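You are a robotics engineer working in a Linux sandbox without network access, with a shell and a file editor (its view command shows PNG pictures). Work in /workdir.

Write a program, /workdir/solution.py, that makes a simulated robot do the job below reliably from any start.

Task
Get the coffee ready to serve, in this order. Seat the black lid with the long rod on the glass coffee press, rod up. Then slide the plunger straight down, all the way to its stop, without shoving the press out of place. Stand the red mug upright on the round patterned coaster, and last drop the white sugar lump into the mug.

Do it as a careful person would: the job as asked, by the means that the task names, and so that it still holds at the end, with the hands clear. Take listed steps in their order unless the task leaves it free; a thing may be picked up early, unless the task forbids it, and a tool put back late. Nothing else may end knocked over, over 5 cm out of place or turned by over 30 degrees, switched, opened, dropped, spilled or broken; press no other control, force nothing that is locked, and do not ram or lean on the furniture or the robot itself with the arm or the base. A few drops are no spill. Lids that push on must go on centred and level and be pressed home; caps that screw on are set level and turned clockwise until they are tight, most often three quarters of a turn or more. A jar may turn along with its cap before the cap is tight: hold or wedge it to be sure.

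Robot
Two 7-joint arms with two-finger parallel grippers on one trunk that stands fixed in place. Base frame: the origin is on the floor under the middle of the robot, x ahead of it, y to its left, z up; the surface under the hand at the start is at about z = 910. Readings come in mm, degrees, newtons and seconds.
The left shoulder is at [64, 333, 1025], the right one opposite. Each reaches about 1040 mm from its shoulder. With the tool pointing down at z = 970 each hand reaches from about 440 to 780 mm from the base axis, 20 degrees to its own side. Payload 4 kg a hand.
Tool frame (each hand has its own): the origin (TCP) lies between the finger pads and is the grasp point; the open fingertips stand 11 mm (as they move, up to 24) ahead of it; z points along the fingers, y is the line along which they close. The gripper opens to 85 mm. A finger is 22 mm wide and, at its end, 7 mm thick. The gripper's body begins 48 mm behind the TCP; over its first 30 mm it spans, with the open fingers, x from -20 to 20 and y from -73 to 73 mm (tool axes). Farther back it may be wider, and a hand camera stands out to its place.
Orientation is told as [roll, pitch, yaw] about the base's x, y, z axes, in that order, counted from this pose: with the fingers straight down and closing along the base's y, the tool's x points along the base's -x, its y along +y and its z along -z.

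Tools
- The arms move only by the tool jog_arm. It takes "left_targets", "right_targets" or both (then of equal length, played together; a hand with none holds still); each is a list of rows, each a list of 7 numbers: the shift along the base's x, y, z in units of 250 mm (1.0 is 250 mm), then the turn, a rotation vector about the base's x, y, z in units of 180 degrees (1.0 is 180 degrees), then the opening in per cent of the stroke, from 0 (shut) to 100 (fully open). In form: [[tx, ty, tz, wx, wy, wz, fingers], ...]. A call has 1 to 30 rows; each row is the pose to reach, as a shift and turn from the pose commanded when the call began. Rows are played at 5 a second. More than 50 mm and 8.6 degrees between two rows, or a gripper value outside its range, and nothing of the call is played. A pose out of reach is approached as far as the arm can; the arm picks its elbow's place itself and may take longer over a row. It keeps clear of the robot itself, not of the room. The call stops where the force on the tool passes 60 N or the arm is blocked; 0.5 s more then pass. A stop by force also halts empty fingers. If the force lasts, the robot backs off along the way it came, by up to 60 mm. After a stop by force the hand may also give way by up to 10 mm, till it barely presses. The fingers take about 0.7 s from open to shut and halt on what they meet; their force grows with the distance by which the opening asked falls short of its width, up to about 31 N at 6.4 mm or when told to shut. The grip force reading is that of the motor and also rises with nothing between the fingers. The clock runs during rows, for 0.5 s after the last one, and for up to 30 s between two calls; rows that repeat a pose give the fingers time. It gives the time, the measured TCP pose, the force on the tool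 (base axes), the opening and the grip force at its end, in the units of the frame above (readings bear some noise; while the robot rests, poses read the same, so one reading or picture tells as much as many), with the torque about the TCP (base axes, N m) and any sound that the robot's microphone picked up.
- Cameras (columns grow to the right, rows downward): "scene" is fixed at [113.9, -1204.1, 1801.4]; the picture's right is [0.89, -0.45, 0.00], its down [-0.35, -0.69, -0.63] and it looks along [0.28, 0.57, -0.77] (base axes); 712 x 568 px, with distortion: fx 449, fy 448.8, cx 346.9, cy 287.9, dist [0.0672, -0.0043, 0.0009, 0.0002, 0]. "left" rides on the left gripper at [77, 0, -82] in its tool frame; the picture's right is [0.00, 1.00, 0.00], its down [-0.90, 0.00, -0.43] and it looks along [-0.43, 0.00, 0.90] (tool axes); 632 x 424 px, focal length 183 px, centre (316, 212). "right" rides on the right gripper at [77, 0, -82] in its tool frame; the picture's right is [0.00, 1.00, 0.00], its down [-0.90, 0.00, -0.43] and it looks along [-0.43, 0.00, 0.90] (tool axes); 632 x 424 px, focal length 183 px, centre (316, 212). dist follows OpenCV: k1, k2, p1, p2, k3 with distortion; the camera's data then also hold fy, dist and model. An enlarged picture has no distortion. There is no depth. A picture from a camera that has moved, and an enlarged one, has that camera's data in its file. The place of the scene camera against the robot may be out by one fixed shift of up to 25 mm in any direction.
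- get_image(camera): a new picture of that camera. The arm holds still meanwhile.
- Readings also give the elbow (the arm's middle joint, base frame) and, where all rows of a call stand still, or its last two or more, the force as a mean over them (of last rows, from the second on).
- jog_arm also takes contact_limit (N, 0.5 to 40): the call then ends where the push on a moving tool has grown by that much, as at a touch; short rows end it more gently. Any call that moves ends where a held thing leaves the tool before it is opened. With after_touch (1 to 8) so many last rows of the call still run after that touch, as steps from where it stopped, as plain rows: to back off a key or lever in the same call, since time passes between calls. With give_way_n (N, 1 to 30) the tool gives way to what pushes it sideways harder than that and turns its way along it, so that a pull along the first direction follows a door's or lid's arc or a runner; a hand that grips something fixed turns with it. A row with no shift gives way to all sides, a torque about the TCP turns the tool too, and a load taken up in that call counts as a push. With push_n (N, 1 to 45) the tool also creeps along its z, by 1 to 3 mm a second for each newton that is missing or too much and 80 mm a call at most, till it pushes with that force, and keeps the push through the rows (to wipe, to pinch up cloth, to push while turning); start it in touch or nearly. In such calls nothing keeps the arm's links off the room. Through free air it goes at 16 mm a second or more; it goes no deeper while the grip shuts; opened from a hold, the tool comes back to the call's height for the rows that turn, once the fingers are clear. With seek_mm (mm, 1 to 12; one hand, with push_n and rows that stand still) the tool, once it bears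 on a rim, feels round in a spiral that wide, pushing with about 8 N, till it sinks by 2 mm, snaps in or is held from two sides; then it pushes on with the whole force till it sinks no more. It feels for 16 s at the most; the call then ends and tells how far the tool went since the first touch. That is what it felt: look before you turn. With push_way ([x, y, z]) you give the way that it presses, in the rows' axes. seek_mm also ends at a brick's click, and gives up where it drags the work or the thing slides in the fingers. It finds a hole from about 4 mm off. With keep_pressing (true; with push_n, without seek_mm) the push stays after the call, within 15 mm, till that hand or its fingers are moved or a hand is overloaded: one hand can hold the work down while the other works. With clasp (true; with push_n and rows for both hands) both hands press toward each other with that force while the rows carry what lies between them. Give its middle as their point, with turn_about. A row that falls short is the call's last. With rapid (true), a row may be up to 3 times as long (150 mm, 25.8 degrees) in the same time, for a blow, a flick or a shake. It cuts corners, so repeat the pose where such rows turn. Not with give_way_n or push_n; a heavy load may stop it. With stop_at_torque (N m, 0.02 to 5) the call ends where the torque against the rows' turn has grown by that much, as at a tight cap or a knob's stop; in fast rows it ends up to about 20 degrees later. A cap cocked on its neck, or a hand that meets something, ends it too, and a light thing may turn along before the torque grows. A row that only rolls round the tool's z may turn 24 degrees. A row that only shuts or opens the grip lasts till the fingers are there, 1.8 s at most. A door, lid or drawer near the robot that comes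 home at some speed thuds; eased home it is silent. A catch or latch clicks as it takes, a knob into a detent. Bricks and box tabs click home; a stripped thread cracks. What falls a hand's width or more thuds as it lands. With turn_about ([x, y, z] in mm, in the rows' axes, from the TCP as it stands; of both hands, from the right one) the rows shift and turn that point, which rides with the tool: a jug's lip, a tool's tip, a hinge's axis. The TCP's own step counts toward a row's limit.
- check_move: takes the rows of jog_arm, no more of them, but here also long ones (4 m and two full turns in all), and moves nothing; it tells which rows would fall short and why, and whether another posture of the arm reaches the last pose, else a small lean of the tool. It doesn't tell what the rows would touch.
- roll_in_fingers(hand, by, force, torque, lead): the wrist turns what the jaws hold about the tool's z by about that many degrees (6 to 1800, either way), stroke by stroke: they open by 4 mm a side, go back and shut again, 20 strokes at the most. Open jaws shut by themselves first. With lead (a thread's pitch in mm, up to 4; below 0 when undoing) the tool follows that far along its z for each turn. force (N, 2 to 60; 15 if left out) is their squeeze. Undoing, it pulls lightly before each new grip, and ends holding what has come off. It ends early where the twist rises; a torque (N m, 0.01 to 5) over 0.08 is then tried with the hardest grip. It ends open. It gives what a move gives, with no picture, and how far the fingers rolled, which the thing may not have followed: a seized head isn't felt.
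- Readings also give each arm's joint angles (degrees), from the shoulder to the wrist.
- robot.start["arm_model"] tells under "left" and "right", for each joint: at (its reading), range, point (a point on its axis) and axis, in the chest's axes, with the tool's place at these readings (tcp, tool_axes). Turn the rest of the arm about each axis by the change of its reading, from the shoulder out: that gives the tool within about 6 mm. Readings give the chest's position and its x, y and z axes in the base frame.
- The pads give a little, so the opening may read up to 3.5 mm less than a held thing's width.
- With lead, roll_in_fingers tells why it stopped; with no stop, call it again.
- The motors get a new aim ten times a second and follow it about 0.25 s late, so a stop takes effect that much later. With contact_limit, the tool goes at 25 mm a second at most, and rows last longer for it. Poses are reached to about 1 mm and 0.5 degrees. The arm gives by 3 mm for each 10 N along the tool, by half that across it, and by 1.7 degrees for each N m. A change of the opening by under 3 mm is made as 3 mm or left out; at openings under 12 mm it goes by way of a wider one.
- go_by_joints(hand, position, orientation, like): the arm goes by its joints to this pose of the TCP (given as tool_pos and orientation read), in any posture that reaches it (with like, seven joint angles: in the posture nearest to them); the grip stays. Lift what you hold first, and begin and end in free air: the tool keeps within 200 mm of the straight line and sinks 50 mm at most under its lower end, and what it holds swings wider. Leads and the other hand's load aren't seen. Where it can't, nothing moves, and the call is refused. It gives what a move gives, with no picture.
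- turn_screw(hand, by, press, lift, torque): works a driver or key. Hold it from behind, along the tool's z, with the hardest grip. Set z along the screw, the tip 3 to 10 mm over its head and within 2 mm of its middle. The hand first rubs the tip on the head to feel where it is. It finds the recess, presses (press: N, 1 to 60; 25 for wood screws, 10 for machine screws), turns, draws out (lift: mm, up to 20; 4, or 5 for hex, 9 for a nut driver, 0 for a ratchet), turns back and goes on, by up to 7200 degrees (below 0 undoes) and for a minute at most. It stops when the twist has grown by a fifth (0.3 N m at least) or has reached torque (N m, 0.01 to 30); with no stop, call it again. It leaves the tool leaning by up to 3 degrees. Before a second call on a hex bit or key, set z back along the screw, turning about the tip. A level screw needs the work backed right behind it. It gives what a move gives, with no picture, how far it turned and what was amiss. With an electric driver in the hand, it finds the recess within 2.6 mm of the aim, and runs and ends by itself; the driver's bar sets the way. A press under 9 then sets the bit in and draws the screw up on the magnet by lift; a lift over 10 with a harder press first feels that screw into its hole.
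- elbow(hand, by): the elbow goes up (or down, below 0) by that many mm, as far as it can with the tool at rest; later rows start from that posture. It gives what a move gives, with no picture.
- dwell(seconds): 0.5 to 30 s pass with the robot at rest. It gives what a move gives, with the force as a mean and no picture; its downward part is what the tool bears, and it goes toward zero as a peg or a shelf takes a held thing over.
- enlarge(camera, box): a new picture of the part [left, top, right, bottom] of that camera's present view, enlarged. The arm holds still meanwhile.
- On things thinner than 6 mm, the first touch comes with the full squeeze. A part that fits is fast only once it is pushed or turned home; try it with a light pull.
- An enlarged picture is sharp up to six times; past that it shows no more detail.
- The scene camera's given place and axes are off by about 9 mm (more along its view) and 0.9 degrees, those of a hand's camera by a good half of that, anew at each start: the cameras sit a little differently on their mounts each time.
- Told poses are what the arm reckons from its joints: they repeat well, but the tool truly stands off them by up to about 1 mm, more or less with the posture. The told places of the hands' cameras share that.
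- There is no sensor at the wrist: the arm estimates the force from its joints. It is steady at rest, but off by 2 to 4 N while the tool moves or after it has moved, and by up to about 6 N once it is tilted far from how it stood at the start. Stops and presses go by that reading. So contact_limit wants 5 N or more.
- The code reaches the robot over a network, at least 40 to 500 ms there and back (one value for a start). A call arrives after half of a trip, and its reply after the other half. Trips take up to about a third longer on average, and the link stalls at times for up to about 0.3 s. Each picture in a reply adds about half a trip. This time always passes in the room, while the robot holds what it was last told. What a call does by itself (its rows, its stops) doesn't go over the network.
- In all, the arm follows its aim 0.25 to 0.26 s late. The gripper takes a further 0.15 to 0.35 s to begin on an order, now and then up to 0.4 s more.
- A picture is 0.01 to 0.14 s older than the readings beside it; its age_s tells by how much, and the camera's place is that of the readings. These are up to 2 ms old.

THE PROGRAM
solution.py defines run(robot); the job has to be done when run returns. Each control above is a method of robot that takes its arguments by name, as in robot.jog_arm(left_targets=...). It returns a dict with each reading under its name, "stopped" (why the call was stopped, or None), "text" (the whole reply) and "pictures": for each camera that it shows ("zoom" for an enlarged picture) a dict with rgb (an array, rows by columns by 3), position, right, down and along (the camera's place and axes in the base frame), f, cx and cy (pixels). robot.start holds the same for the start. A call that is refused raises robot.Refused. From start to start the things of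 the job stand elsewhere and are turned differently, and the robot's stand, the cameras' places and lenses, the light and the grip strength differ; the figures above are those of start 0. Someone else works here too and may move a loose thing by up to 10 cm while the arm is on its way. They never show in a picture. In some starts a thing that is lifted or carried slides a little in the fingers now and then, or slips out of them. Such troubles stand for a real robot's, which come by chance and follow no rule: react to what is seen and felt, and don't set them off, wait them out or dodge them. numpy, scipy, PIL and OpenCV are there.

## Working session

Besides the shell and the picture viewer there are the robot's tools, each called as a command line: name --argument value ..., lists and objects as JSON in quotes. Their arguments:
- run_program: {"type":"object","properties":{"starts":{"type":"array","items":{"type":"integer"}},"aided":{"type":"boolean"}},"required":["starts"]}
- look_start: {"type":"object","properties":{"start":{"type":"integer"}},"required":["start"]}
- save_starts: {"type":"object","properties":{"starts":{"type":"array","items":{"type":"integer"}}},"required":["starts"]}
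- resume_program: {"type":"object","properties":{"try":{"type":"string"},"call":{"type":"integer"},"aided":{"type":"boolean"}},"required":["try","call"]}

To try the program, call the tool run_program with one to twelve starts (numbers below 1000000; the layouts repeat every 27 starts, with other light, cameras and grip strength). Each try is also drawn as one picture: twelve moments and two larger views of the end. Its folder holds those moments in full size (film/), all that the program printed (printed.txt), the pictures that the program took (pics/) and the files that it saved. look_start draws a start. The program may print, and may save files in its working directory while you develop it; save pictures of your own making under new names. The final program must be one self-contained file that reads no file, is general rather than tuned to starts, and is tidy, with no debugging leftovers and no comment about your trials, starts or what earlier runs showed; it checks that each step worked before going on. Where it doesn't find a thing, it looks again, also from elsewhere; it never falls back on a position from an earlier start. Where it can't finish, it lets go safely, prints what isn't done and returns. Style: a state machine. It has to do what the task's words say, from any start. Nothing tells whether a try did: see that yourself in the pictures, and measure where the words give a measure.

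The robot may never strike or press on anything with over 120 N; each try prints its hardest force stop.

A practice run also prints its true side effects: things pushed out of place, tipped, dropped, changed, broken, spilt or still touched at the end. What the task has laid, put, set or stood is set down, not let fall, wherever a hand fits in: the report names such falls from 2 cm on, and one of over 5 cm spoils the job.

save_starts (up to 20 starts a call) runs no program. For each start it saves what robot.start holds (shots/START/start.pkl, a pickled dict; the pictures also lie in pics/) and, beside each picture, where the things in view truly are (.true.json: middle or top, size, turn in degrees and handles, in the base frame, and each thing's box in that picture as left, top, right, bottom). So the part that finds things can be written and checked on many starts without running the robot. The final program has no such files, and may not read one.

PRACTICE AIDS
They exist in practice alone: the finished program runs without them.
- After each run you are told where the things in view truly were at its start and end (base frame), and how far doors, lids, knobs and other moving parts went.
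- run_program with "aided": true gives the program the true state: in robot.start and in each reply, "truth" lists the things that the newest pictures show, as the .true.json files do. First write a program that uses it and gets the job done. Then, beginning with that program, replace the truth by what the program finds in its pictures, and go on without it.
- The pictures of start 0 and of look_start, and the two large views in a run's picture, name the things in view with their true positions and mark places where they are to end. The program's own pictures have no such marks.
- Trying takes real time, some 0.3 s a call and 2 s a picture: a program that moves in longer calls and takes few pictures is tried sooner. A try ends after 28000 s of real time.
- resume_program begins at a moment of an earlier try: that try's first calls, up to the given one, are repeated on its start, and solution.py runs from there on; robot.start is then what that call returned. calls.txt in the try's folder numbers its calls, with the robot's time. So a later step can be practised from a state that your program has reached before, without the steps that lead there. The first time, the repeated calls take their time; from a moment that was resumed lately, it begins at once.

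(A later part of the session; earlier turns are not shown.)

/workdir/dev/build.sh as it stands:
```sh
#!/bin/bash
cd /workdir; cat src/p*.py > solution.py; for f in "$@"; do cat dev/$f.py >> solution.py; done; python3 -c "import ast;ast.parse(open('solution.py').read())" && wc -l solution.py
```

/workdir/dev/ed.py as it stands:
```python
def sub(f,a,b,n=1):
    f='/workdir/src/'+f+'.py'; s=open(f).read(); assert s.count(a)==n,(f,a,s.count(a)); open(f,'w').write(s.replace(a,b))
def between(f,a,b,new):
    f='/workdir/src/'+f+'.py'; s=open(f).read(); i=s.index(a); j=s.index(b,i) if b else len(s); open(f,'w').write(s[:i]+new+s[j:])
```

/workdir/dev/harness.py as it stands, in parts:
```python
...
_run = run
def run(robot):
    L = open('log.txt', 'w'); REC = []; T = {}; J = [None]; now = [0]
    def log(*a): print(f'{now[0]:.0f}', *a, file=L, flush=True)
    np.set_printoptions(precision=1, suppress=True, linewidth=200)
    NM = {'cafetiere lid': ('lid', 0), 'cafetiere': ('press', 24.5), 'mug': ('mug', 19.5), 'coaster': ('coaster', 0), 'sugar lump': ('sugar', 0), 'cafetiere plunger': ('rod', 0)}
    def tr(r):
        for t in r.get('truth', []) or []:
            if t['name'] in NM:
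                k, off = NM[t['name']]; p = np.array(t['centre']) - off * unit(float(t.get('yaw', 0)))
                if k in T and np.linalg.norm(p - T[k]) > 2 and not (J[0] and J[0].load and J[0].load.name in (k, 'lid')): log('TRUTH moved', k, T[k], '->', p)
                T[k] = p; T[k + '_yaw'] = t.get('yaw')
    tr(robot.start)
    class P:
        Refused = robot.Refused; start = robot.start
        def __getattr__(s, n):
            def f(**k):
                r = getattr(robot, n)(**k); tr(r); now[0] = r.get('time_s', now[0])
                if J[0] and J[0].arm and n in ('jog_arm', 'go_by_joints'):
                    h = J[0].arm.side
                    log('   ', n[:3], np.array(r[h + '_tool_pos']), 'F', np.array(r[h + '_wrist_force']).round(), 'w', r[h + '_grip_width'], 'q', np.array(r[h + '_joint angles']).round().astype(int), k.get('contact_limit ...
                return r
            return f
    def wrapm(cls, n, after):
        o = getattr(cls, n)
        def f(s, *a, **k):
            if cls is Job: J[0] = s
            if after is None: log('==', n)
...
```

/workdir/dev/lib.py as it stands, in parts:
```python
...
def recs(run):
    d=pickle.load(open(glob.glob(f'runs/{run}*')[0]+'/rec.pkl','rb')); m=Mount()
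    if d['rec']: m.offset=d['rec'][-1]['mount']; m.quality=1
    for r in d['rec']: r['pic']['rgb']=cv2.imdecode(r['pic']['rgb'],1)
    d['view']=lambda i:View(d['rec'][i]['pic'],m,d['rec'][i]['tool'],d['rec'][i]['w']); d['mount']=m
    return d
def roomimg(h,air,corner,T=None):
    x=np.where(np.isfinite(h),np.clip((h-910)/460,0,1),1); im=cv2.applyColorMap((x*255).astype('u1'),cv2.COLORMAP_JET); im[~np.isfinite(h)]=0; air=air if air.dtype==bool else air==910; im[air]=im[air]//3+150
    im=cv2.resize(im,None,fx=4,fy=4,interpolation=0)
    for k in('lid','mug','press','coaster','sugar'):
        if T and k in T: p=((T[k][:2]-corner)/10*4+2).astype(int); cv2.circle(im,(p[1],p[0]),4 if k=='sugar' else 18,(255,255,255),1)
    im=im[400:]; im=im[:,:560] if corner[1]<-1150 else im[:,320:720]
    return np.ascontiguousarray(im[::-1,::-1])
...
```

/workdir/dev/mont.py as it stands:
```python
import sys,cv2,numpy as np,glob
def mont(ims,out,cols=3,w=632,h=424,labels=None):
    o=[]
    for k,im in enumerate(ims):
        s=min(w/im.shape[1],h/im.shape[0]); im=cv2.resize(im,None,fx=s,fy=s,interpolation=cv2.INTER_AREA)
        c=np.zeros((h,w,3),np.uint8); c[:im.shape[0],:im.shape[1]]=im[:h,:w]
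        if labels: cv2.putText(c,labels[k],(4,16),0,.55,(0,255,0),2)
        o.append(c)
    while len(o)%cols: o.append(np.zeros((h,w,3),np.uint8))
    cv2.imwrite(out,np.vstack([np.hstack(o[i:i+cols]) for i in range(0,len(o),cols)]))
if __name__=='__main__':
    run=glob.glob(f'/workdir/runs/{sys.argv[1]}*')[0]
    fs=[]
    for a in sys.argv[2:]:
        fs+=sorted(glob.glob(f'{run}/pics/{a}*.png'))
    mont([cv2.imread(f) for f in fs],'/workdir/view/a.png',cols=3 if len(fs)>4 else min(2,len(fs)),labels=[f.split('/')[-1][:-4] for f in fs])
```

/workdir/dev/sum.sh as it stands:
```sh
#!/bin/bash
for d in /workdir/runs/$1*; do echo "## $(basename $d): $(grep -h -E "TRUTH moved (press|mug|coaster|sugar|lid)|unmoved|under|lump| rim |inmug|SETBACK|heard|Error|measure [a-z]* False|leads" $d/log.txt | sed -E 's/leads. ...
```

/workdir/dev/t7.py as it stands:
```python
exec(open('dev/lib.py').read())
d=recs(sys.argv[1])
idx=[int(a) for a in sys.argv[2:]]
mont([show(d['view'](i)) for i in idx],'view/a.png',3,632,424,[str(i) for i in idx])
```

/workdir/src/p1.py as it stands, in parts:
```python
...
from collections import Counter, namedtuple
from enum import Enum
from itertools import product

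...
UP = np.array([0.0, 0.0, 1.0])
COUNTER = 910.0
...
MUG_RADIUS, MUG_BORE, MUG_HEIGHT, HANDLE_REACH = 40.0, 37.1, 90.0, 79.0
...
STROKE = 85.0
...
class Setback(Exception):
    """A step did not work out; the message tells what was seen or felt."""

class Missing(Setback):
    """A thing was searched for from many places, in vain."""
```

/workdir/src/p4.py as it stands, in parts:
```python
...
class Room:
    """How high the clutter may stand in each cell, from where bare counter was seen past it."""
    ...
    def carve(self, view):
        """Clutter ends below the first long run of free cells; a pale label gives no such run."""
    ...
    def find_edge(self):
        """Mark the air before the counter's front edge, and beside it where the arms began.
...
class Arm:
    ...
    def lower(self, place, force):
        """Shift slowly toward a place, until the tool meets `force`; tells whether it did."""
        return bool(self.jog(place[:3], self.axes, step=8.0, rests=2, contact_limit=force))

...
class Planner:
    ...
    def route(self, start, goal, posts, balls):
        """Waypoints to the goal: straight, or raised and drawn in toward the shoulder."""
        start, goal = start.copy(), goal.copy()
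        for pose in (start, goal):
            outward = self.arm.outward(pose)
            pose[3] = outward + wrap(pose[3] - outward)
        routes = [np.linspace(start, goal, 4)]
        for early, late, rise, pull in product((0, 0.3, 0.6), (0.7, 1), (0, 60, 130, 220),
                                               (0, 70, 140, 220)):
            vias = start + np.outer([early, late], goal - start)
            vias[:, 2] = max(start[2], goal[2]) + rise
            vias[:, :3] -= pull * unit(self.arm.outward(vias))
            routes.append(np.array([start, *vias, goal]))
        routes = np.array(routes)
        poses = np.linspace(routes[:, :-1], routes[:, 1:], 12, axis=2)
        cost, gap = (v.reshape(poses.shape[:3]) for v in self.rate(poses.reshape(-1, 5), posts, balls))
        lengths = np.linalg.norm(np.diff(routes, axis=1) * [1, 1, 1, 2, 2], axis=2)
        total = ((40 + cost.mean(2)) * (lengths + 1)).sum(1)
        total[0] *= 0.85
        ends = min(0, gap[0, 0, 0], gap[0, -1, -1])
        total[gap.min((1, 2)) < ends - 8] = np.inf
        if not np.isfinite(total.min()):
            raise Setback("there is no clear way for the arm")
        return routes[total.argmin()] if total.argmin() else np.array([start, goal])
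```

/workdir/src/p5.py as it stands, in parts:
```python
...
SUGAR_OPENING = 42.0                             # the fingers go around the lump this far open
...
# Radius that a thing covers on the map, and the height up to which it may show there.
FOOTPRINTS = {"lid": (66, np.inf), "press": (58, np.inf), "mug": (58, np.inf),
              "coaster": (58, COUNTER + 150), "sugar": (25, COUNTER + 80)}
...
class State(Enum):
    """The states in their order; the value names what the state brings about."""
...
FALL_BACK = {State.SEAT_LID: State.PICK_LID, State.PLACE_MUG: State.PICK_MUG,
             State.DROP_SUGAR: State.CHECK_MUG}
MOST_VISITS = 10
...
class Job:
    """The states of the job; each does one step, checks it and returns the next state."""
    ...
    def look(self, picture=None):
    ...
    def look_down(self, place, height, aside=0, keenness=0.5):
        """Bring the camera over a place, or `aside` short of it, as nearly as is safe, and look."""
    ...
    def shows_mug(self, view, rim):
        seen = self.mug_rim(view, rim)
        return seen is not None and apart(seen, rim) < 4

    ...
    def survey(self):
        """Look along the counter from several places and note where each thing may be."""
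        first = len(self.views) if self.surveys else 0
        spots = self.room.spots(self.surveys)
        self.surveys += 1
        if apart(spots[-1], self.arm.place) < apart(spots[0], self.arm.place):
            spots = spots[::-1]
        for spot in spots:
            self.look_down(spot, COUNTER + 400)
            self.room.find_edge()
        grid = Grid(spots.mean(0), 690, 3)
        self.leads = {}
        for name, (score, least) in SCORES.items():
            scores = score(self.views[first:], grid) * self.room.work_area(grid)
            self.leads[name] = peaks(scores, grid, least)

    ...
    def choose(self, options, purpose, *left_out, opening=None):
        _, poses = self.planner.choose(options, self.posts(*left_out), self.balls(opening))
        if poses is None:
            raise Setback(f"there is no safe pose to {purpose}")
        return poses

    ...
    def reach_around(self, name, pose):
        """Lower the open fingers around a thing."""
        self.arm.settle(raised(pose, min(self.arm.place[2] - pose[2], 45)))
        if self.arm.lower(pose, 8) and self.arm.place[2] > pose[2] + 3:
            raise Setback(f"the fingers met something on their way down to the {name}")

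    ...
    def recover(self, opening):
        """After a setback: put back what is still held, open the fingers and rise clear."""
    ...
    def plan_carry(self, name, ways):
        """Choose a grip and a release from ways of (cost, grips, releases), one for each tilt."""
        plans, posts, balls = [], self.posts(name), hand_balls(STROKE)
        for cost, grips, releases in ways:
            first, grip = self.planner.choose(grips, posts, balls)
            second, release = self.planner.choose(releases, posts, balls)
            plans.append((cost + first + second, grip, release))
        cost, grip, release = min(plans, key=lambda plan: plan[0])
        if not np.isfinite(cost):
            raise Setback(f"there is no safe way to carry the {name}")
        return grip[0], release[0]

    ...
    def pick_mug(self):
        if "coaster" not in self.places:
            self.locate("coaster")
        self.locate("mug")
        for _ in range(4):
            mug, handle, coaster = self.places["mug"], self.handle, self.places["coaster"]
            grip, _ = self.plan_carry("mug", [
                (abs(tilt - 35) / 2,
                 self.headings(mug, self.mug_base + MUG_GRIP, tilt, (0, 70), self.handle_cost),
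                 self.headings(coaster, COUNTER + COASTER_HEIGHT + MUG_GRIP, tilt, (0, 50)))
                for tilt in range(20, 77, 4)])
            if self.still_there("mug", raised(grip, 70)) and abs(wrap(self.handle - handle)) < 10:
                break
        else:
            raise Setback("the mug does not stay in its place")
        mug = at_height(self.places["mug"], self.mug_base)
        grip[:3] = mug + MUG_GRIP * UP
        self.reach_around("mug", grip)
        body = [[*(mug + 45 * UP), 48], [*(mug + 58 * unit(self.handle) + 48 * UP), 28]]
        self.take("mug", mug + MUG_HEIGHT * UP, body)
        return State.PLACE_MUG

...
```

```bash
cd /workdir && dev/sum.sh 022; grep -n -B22 -A6 "SETBACK" runs/022_start20/log.txt | cut -c1-170; grep -n -B14 -A16 "SETBACK" runs/022_start13/log.txt | cut -c1-170
```

```text
## 022_start13: survey|SETBACK there is no safe way to carry the lid|unmoved 59 1.31 1.24|under 0.89 0.5|lump 0.49 196|lump 0.18 59|rim 1.0 0.3|under 0.89 0.8|lump 0.26 74|inmug True off 1|
## 022_start14: survey|unmoved 149 1.12 1.29|under 0.72 0.6|lump 0.34 179|lump 0.28 38|rim 1.0 0.1|rim 1.0 0.2|under 0.74 0.8|lump 0.4 52|inmug True off 3|
## 022_start18: survey|unmoved 149 1.23 1.26|under 1.0 2.8|lump 0.54 141|lump 0.37 76|rim 0.97 0.7|rim 0.96 0.5|under 1.0 2.6|lump 0.17 97|inmug True off 35|
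## 022_start19: survey|unmoved 148 1.22 1.62|under 0.85 1.2|lump 0.44 164|lump 0.41 131|rim 0.89 0.1|rim 0.83 0.1|under 0.85 1.7|lump 0.29 50|inmug True off 2|
## 022_start20: survey|unmoved 149 1.1 1.09|MOVED mug [740.4 385.4 955. ] -> [823.4 390.4 955. ]|SETBACK the fingers shut to 11 mm, not on the mug|under 0.87 1.0|lump 0.58 209|lump 0.4 120|rim 0.99 0.3|rim 0.92 0.1|under 0.87 1.2|lump 0.14 47|inmug True off 6|
## 022_start24: survey|unmoved 149 1.14 1.2|under 0.69 1.0|lump 0.43 165|lump 0.41 163|rim 0.91 0.5|rim 0.95 0.5|under 0.87 0.8|lump 0.54 54|inmug True off 39|
114-148 route [ 343.1  510.2 1234.8  103.4   35.3] [ 896.9  520.  1047.9   12.6   45. ]
115-152     jog [ 481.1  513.  1188.5] F [-1.  1.  1.] w 85.3 q [ -2  10  -3  81  38  84 -84]  
116-154     jog [ 620.3  515.3 1140.9] F [-2.  0.  2.] w 85.3 q [ -5  20  -5  77  39  64 -69]  
117-156     go_ [ 620.   514.9 1141.1] F [-1. -0.  2.] w 85.3 q [ 10  20  18  78  29  59 -62]  
118-158     jog [ 759.   517.8 1095. ] F [-1. -2.  2.] w 85.3 q [ -3  32   8  69  20  42 -38]  
119-161     jog [ 896.4  520.2 1047.7] F [ 1. -2.  1.] w 85.3 q [-16  51 -10  44  12  41  -5]  
120-162     go_ [ 897.   519.7 1048.2] F [ 0. -2.  2.] w 85.3 q [-13  51   1  44  -1  41   1]  
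121-162 pic 26 [ 897.   519.7 1048.2   12.8   45. ] f183 q0.95
122-162 measure coaster True [896.2 521.9 910. ] err [-0.8  1.9]
123-162 route [ 897.   519.7 1048.2   12.8   45. ] [ 722.   385.4 1089.1    4.5   35. ]
124-165     jog [ 809.8  452.4 1068.6] F [ 1. -1.  0.] w 85.3 q [-10  37  -1  63  -1  40   2]  
125-167     jog [ 721.3  385.1 1089. ] F [ 1. -2.  0.] w 85.3 q [-6 25 -1 77  1 43  0]  
126-167 pic 27 [ 721.3  385.1 1089.     4.7   35.3] f183 q0.95
127-167 measure mug True [739.8 387.  910. ] err [-0.5  1.7]
128-167 route [ 721.3  385.1 1089.     4.7   35.3] [ 739.8  387.  1056.6    4.6   44. ]
129-169     jog [ 739.6  387.4 1056.4] F [ 2. -3.  0.] w 85.3 q [-7 25 -2 88  1 23  0]  
130-169 pic 28 [ 739.6  387.4 1056.4    4.2   43.7] f183 q0.95
131-169 measure mug True [740.  387.2 910. ] err [-0.3  1.9]
132-169 TRUTH moved mug [740.4 385.4 955. ] -> [823.4 390.4 955. ]
133-171     jog [ 740.   387.6 1031.2] F [ 0. -2.  0.] w 85.3 q [-7 27 -2 91  1 19  0]  
134-175     jog [740.2 387.1 986.4] F [ 1. -3.  2.] w 85.3 q [-6 30 -2 95  1 12  0] 8 
135-177     jog [740.3 386.8 986.7] F [ 0. -4.  2.] w 10.7 q [-6 30 -2 95  1 12  0]  
136:177 SETBACK the fingers shut to 11 mm, not on the mug
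137-177 == recover
138-180     jog [740.2 387.3 986.6] F [ 0. -3.  1.] w 84.7 q [-6 30 -1 95  1 12  0]  
139-183     jog [ 739.8  387.5 1086.7] F [ 0. -3. -1.] w 84.7 q [-6 24 -1 84  0 28  0]  
140-183 == pick_mug
141-183 route [ 739.8  387.5 1086.7    4.5   43.6] [ 704.8  384.4 1093.6    4.6   25. ]
142-185     jog [ 705.2  384.1 1094.1] F [ 2. -2.  0.] w 84.7 q [-6 29 -1 65  0 61  0]  
27-48     jog [ 312.1 -552.9 1148.3] F [ 0. -1.  2.] w 85.3 q [-33 -10   9 100  -1  73   6]  
28-50     go_ [ 312.1 -552.5 1148.5] F [ 0. -1.  2.] w 85.3 q [-41 -10   2 100  -2  73   8]  
29-52     jog [ 304.  -663.9 1121.4] F [-1. -0.  0.] w 85.3 q [-46   2   8  92   0  70   0]  
30-52 pic 6 [ 304.  -663.9 1121.4  -54.3   15. ] f183 q0.97
31-52 pic 7 [ 304.  -663.9 1121.4  -54.3   15. ] f754 q0.97
32-52 brim [ 331.1 -710.   928.4] err [ 0.1 -0.   1.4] lid-press [-183.8 -417.8  -62. ]
33-52 measure lid True [ 331.1 -710.   910. ] err [ 0.1 -0. ]
34-52 route [ 304.  -663.9 1121.4  -54.3   15. ] [ 425.2 -398.4 1153.6   49.8   25. ]
35-56     jog [ 344.6 -575.5 1132.2] F [-0. -1.  0.] w 85.3 q [-42  -4   6  97  -9  70  30]  
36-58     jog [ 384.7 -486.9 1142.8] F [ 1. -1.  0.] w 85.3 q [-36  -4   5  97 -18  76  59]  
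37-60     jog [ 424.9 -398.1 1153.8] F [-0.  0. -0.] w 85.3 q [-30   1   2  91 -25  84  83]  
38-60 pic 8 [ 424.9 -398.1 1153.8   49.5   25.2] f183 q0.97
39-60 pic 9 [ 424.9 -398.1 1153.8   49.5   25.2] f750 q0.97
40-60 measure press True [ 514.8 -291.3  910. ] err [0.  0.9]
41:60 SETBACK there is no safe way to carry the lid
42-60 == recover
43-64     jog [ 424.8 -398.3 1153.9] F [-0. -0. -0.] w 85.3 q [-30   1   2  91 -25  84  83]  
44-67     jog [ 424.6 -398.2 1253.7] F [-0.  1.  0.] w 85.3 q [-29   3   2  70 -26 101  75]  
45-67 == pick_lid
46-67 route [ 424.6 -398.2 1253.7   49.9   25.2] [ 300.3 -666.6 1121.3  -54.7   15. ]
47-69     jog [ 393.8 -465.7 1220.5] F [1. 0. 1.] w 85.3 q [-33  -2   6  81 -20  91  61]  
48-71     jog [ 362.  -532.4 1187.2] F [-1.  0.  0.] w 85.3 q [-36  -5   8  89 -13  81  43]  
49-73     jog [ 331.  -599.4 1154.8] F [ 0. -1.  1.] w 85.3 q [-40  -3  10  92  -6  75  21]  
50-74     go_ [ 330.9 -599.3 1154.9] F [-0. -1.  1.] w 85.3 q [-51  -3  -1  92  -6  75  22]  
51-77     jog [ 300.6 -666.7 1121.2] F [ 0. -0.  2.] w 85.3 q [-53   3   2  92   0  70   1]  
52-77 pic 10 [ 300.6 -666.7 1121.2  -54.3   15. ] f183 q0.97
53-77 pic 11 [ 300.6 -666.7 1121.2  -54.3   15. ] f752 q0.97
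54-77 brim [ 331.  -710.2  928.3] err [ 0.  -0.2  1.3] lid-press [-183.8 -417.8  -62. ]
55-77 measure lid True [ 331.  -710.2  910. ] err [ 0.  -0.2]
56-77 route [ 300.6 -666.7 1121.2  -54.3   15. ] [ 381.4 -268.4 1153.6   -9.7   25. ]
57-80     jog [ 327.6 -533.6 1131.7] F [-1. -2.  1.] w 85.3 q [-44 -10  -6 103  -1  69  -1]  
```

```bash
cd /workdir && cat > dev/t8.py <<'E'
exec(open('dev/lib.py').read())
run=sys.argv[1]; ims=[];lab=[]
d=recs(run); sh=np.array([64,333 if d['side']=='left' else -333,1025.]); room=Room(sh,[sh])
marks=[int(a) for a in sys.argv[2:]]
for i,r in enumerate(d['rec']):
    if r['pic']['f']<200 and not r['load']: room.carve(d['view'](i))
    if i in marks:
        im=roomimg(room.heights,d['room'][1],room.grid.corner,d['rec'][6]['T']); ims.append(im[150:480]); lab.append(str(i))
mont(ims,'view/b.png',3,ims[0].shape[1],330,lab)
E
python dev/t8.py 022_start13 5 8 12; python dev/t7.py 022_start13 0 1 2 3 4 5 6 8 12; grep -A4 "pic 12 " runs/022_start13/log.txt | cut -c1-200;  grep  "route" runs/022_start13/log.txt | sed -n 6,12p| cut -c1-200
```

```text
89 pic 12 [ 381.  -267.9 1153.4   -9.5   24.8] f183 q0.97
89 pic 13 [ 381.  -267.9 1153.4   -9.5   24.8] f740 q0.97
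89 measure press True [ 515.  -292.3  910. ] err [ 0.3 -0.1]
89 route [ 381.  -267.9 1153.4   -9.5   24.8] [ 515.  -292.3 1186.2   29.1   35. ]
92     jog [ 448.3 -280.2 1170.2] F [-1. -1.  1.] w 85.3 q [ 17 -11   8 101   1  60   1]  
67 route [ 424.6 -398.2 1253.7   49.9   25.2] [ 300.3 -666.6 1121.3  -54.7   15. ]
77 route [ 300.6 -666.7 1121.2  -54.3   15. ] [ 381.4 -268.4 1153.6   -9.7   25. ]
89 route [ 381.  -267.9 1153.4   -9.5   24.8] [ 515.  -292.3 1186.2   29.1   35. ]
97 route [ 515.1 -292.3 1186.2   29.1   34.8] [ 331.  -710.2 1133.2  -54.7   35. ]
124 route [ 330.8 -709.7 1054.8  -54.5   34.8] [ 452.5 -400.6 1055.1   14.1   35. ]
136 route [ 452.4 -400.6 1055.    14.2   35.1] [ 452.5 -400.6 1221.2   14.1   35. ]
141 route [ 452.1 -400.3 1221.6   14.2   35.1] [ 515.  -292.3 1221.2   29.1   35. ]
```

View /workdir/view/b.png

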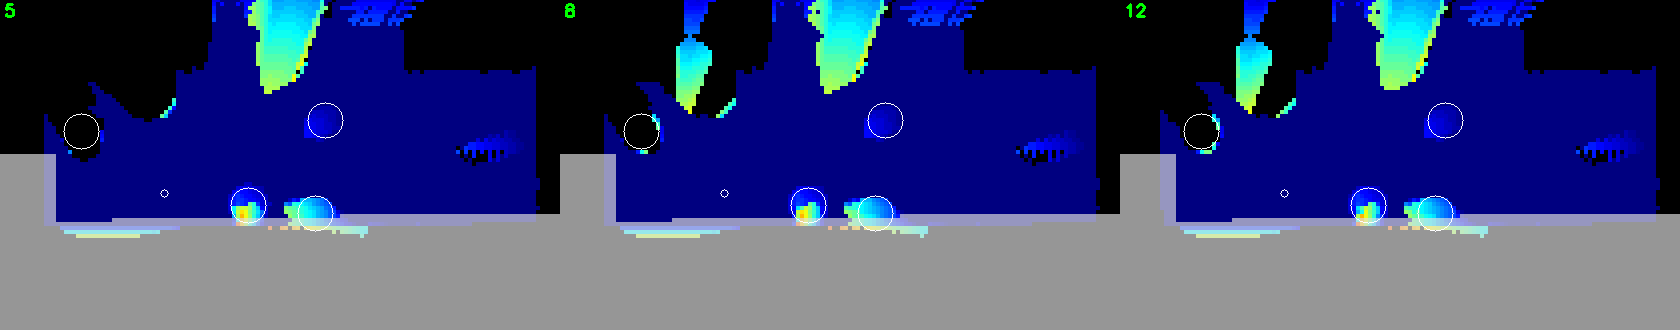

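View /workdir/view/a.png

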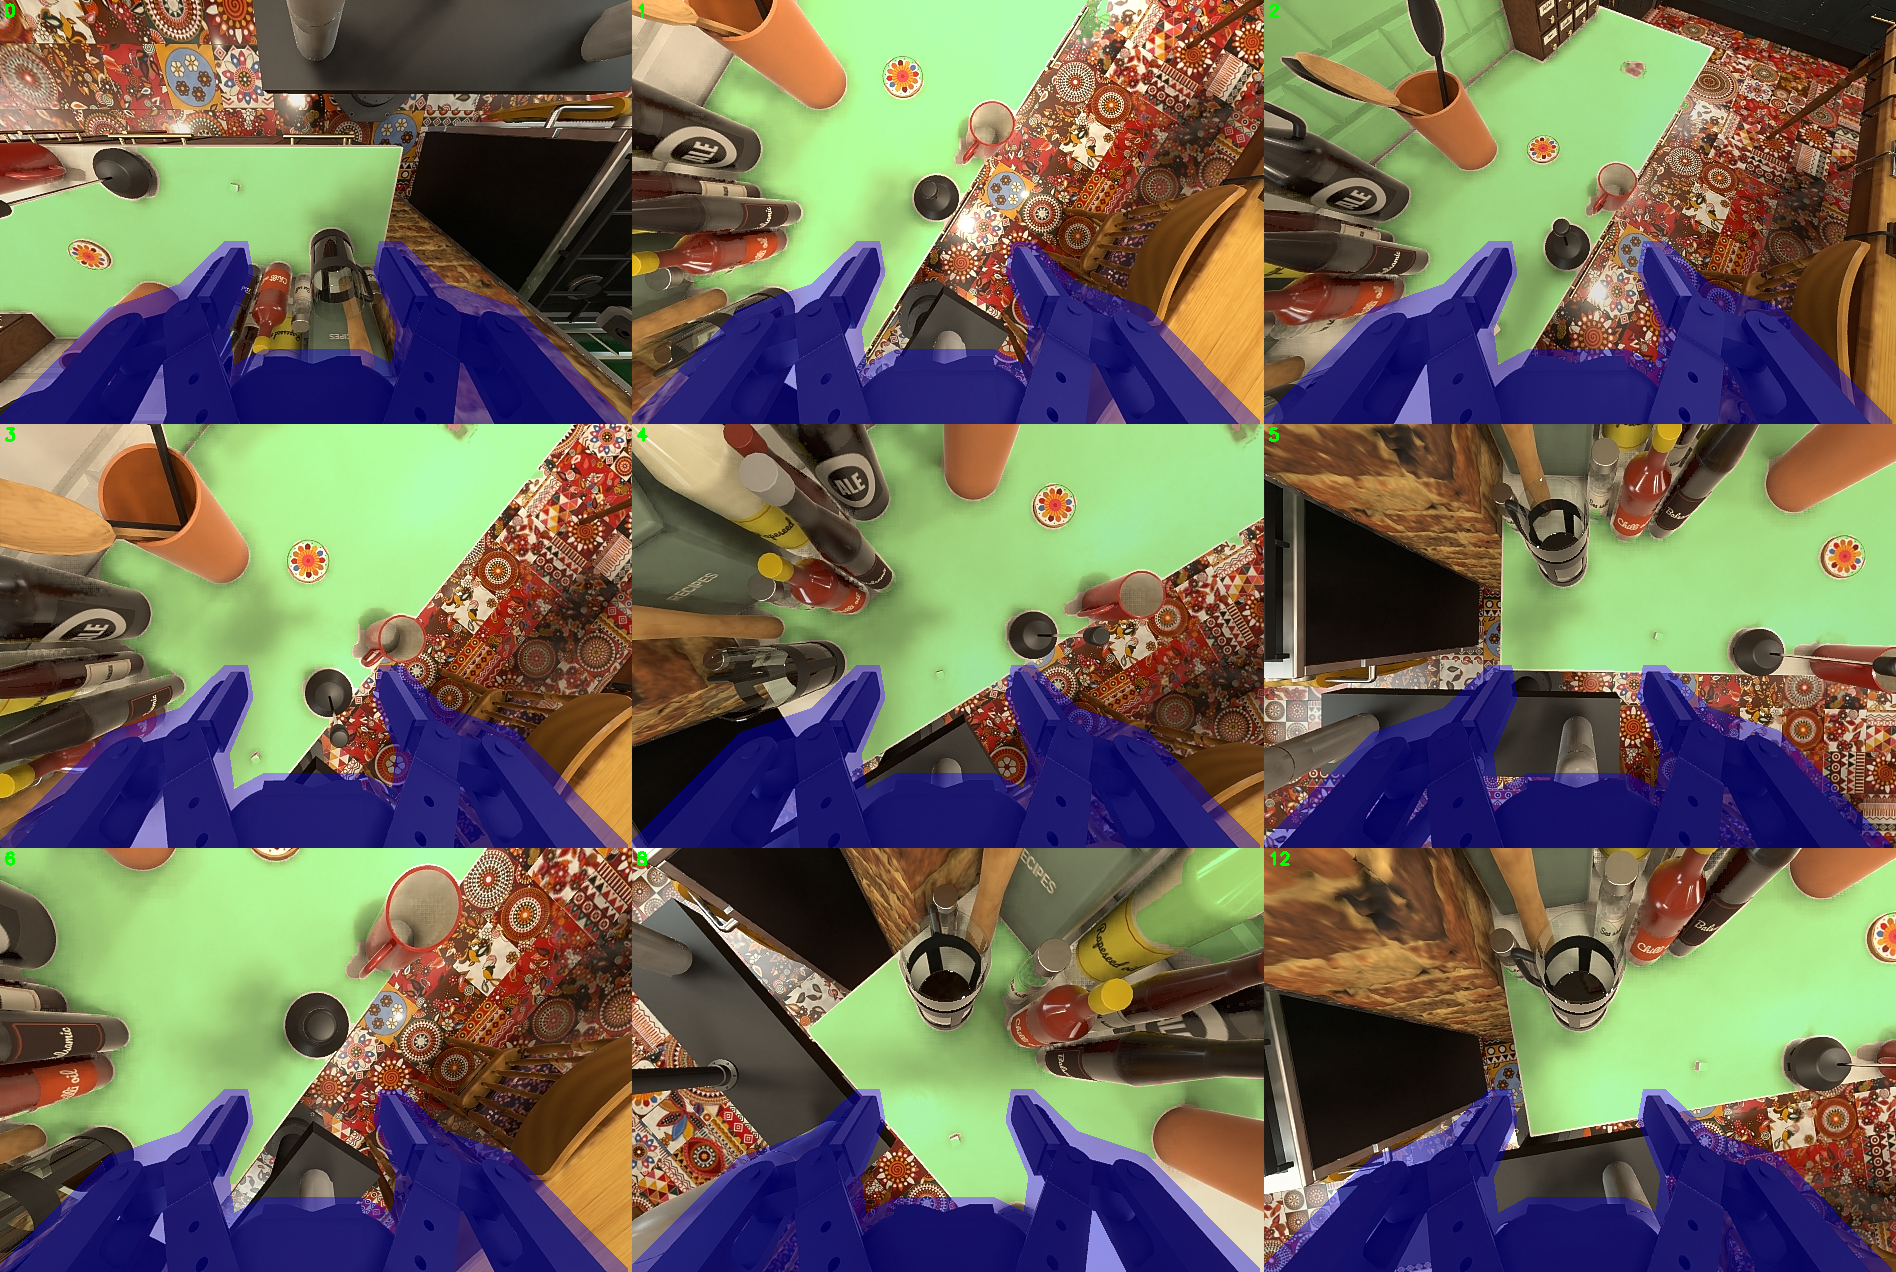

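```bash
cd /workdir && python - <<'E'
exec(open('dev/ed.py').read())
sub('p5','''FOOTPRINTS = {"lid": (66, np.inf), "press": (58, np.inf), "mug": (58, np.inf),''','''FOOTPRINTS = {"lid": (70, np.inf), "press": (72, np.inf), "mug": (62, np.inf),''')
sub('p1','''class Missing(Setback):''','''class Blocked(Setback):
    """By the map of the room, the arm has no safe pose or way."""


class Missing(Setback):''')
sub('p4','raise Setback("there is no clear way for the arm")','raise Blocked("there is no clear way for the arm")')
sub('p5','raise Setback(f"there is no safe pose to {purpose}")','raise Blocked(f"there is no safe pose to {purpose}")')
sub('p5','raise Setback(f"there is no safe way to carry the {name}")','raise Blocked(f"there is no safe way to carry the {name}")')
sub('p5','''            self.look_down(spot, COUNTER + 400)
            self.room.find_edge()
''','''            with suppress(Blocked):
                self.look_down(spot, COUNTER + 400)
                self.room.find_edge()
        if len(self.views) == first:
            raise Blocked("there is no clear way to look over the counter")
''')
sub('p1','from enum import Enum\n','from contextlib import suppress\nfrom enum import Enum\n')
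sub('p5','''        self.reach_around("mug", grip)
''','''        self.reach_around("mug", grip)
        if not self.shows_mug(self.look(), mug + MUG_HEIGHT * UP):
            raise Setback("the mug is not between the fingers")
''')
between('p5','def run(robot):',None,'''def run(robot):
    job, state, visits, setback = Job(robot), State.GET_READY, Counter(), None
    while state is not State.DONE and visits[state] < MOST_VISITS:
        visits[state] += 1
        try:
            if isinstance(setback, Blocked):
                job.survey()
            state, setback = getattr(job, state.name.lower())(), None
        except (Setback, robot.Refused, cv2.error, ValueError) as error:
            print(f"Could not {state.value}: {error}")
            if job.arm:
                job.recover(SUGAR_OPENING if "SUGAR" in state.name else STROKE)
            state, setback = FALL_BACK.get(state, state), error
            if isinstance(setback, Missing):
                break
    steps = list(State)
    left = [step.value for step in steps[steps.index(state):-1]]
    print("Not done: " + "; ".join(left) if left else "The coffee is ready.")
''')
E
dev/build.sh harness; python -c "import solution"
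```

```text
1533 solution.py
```

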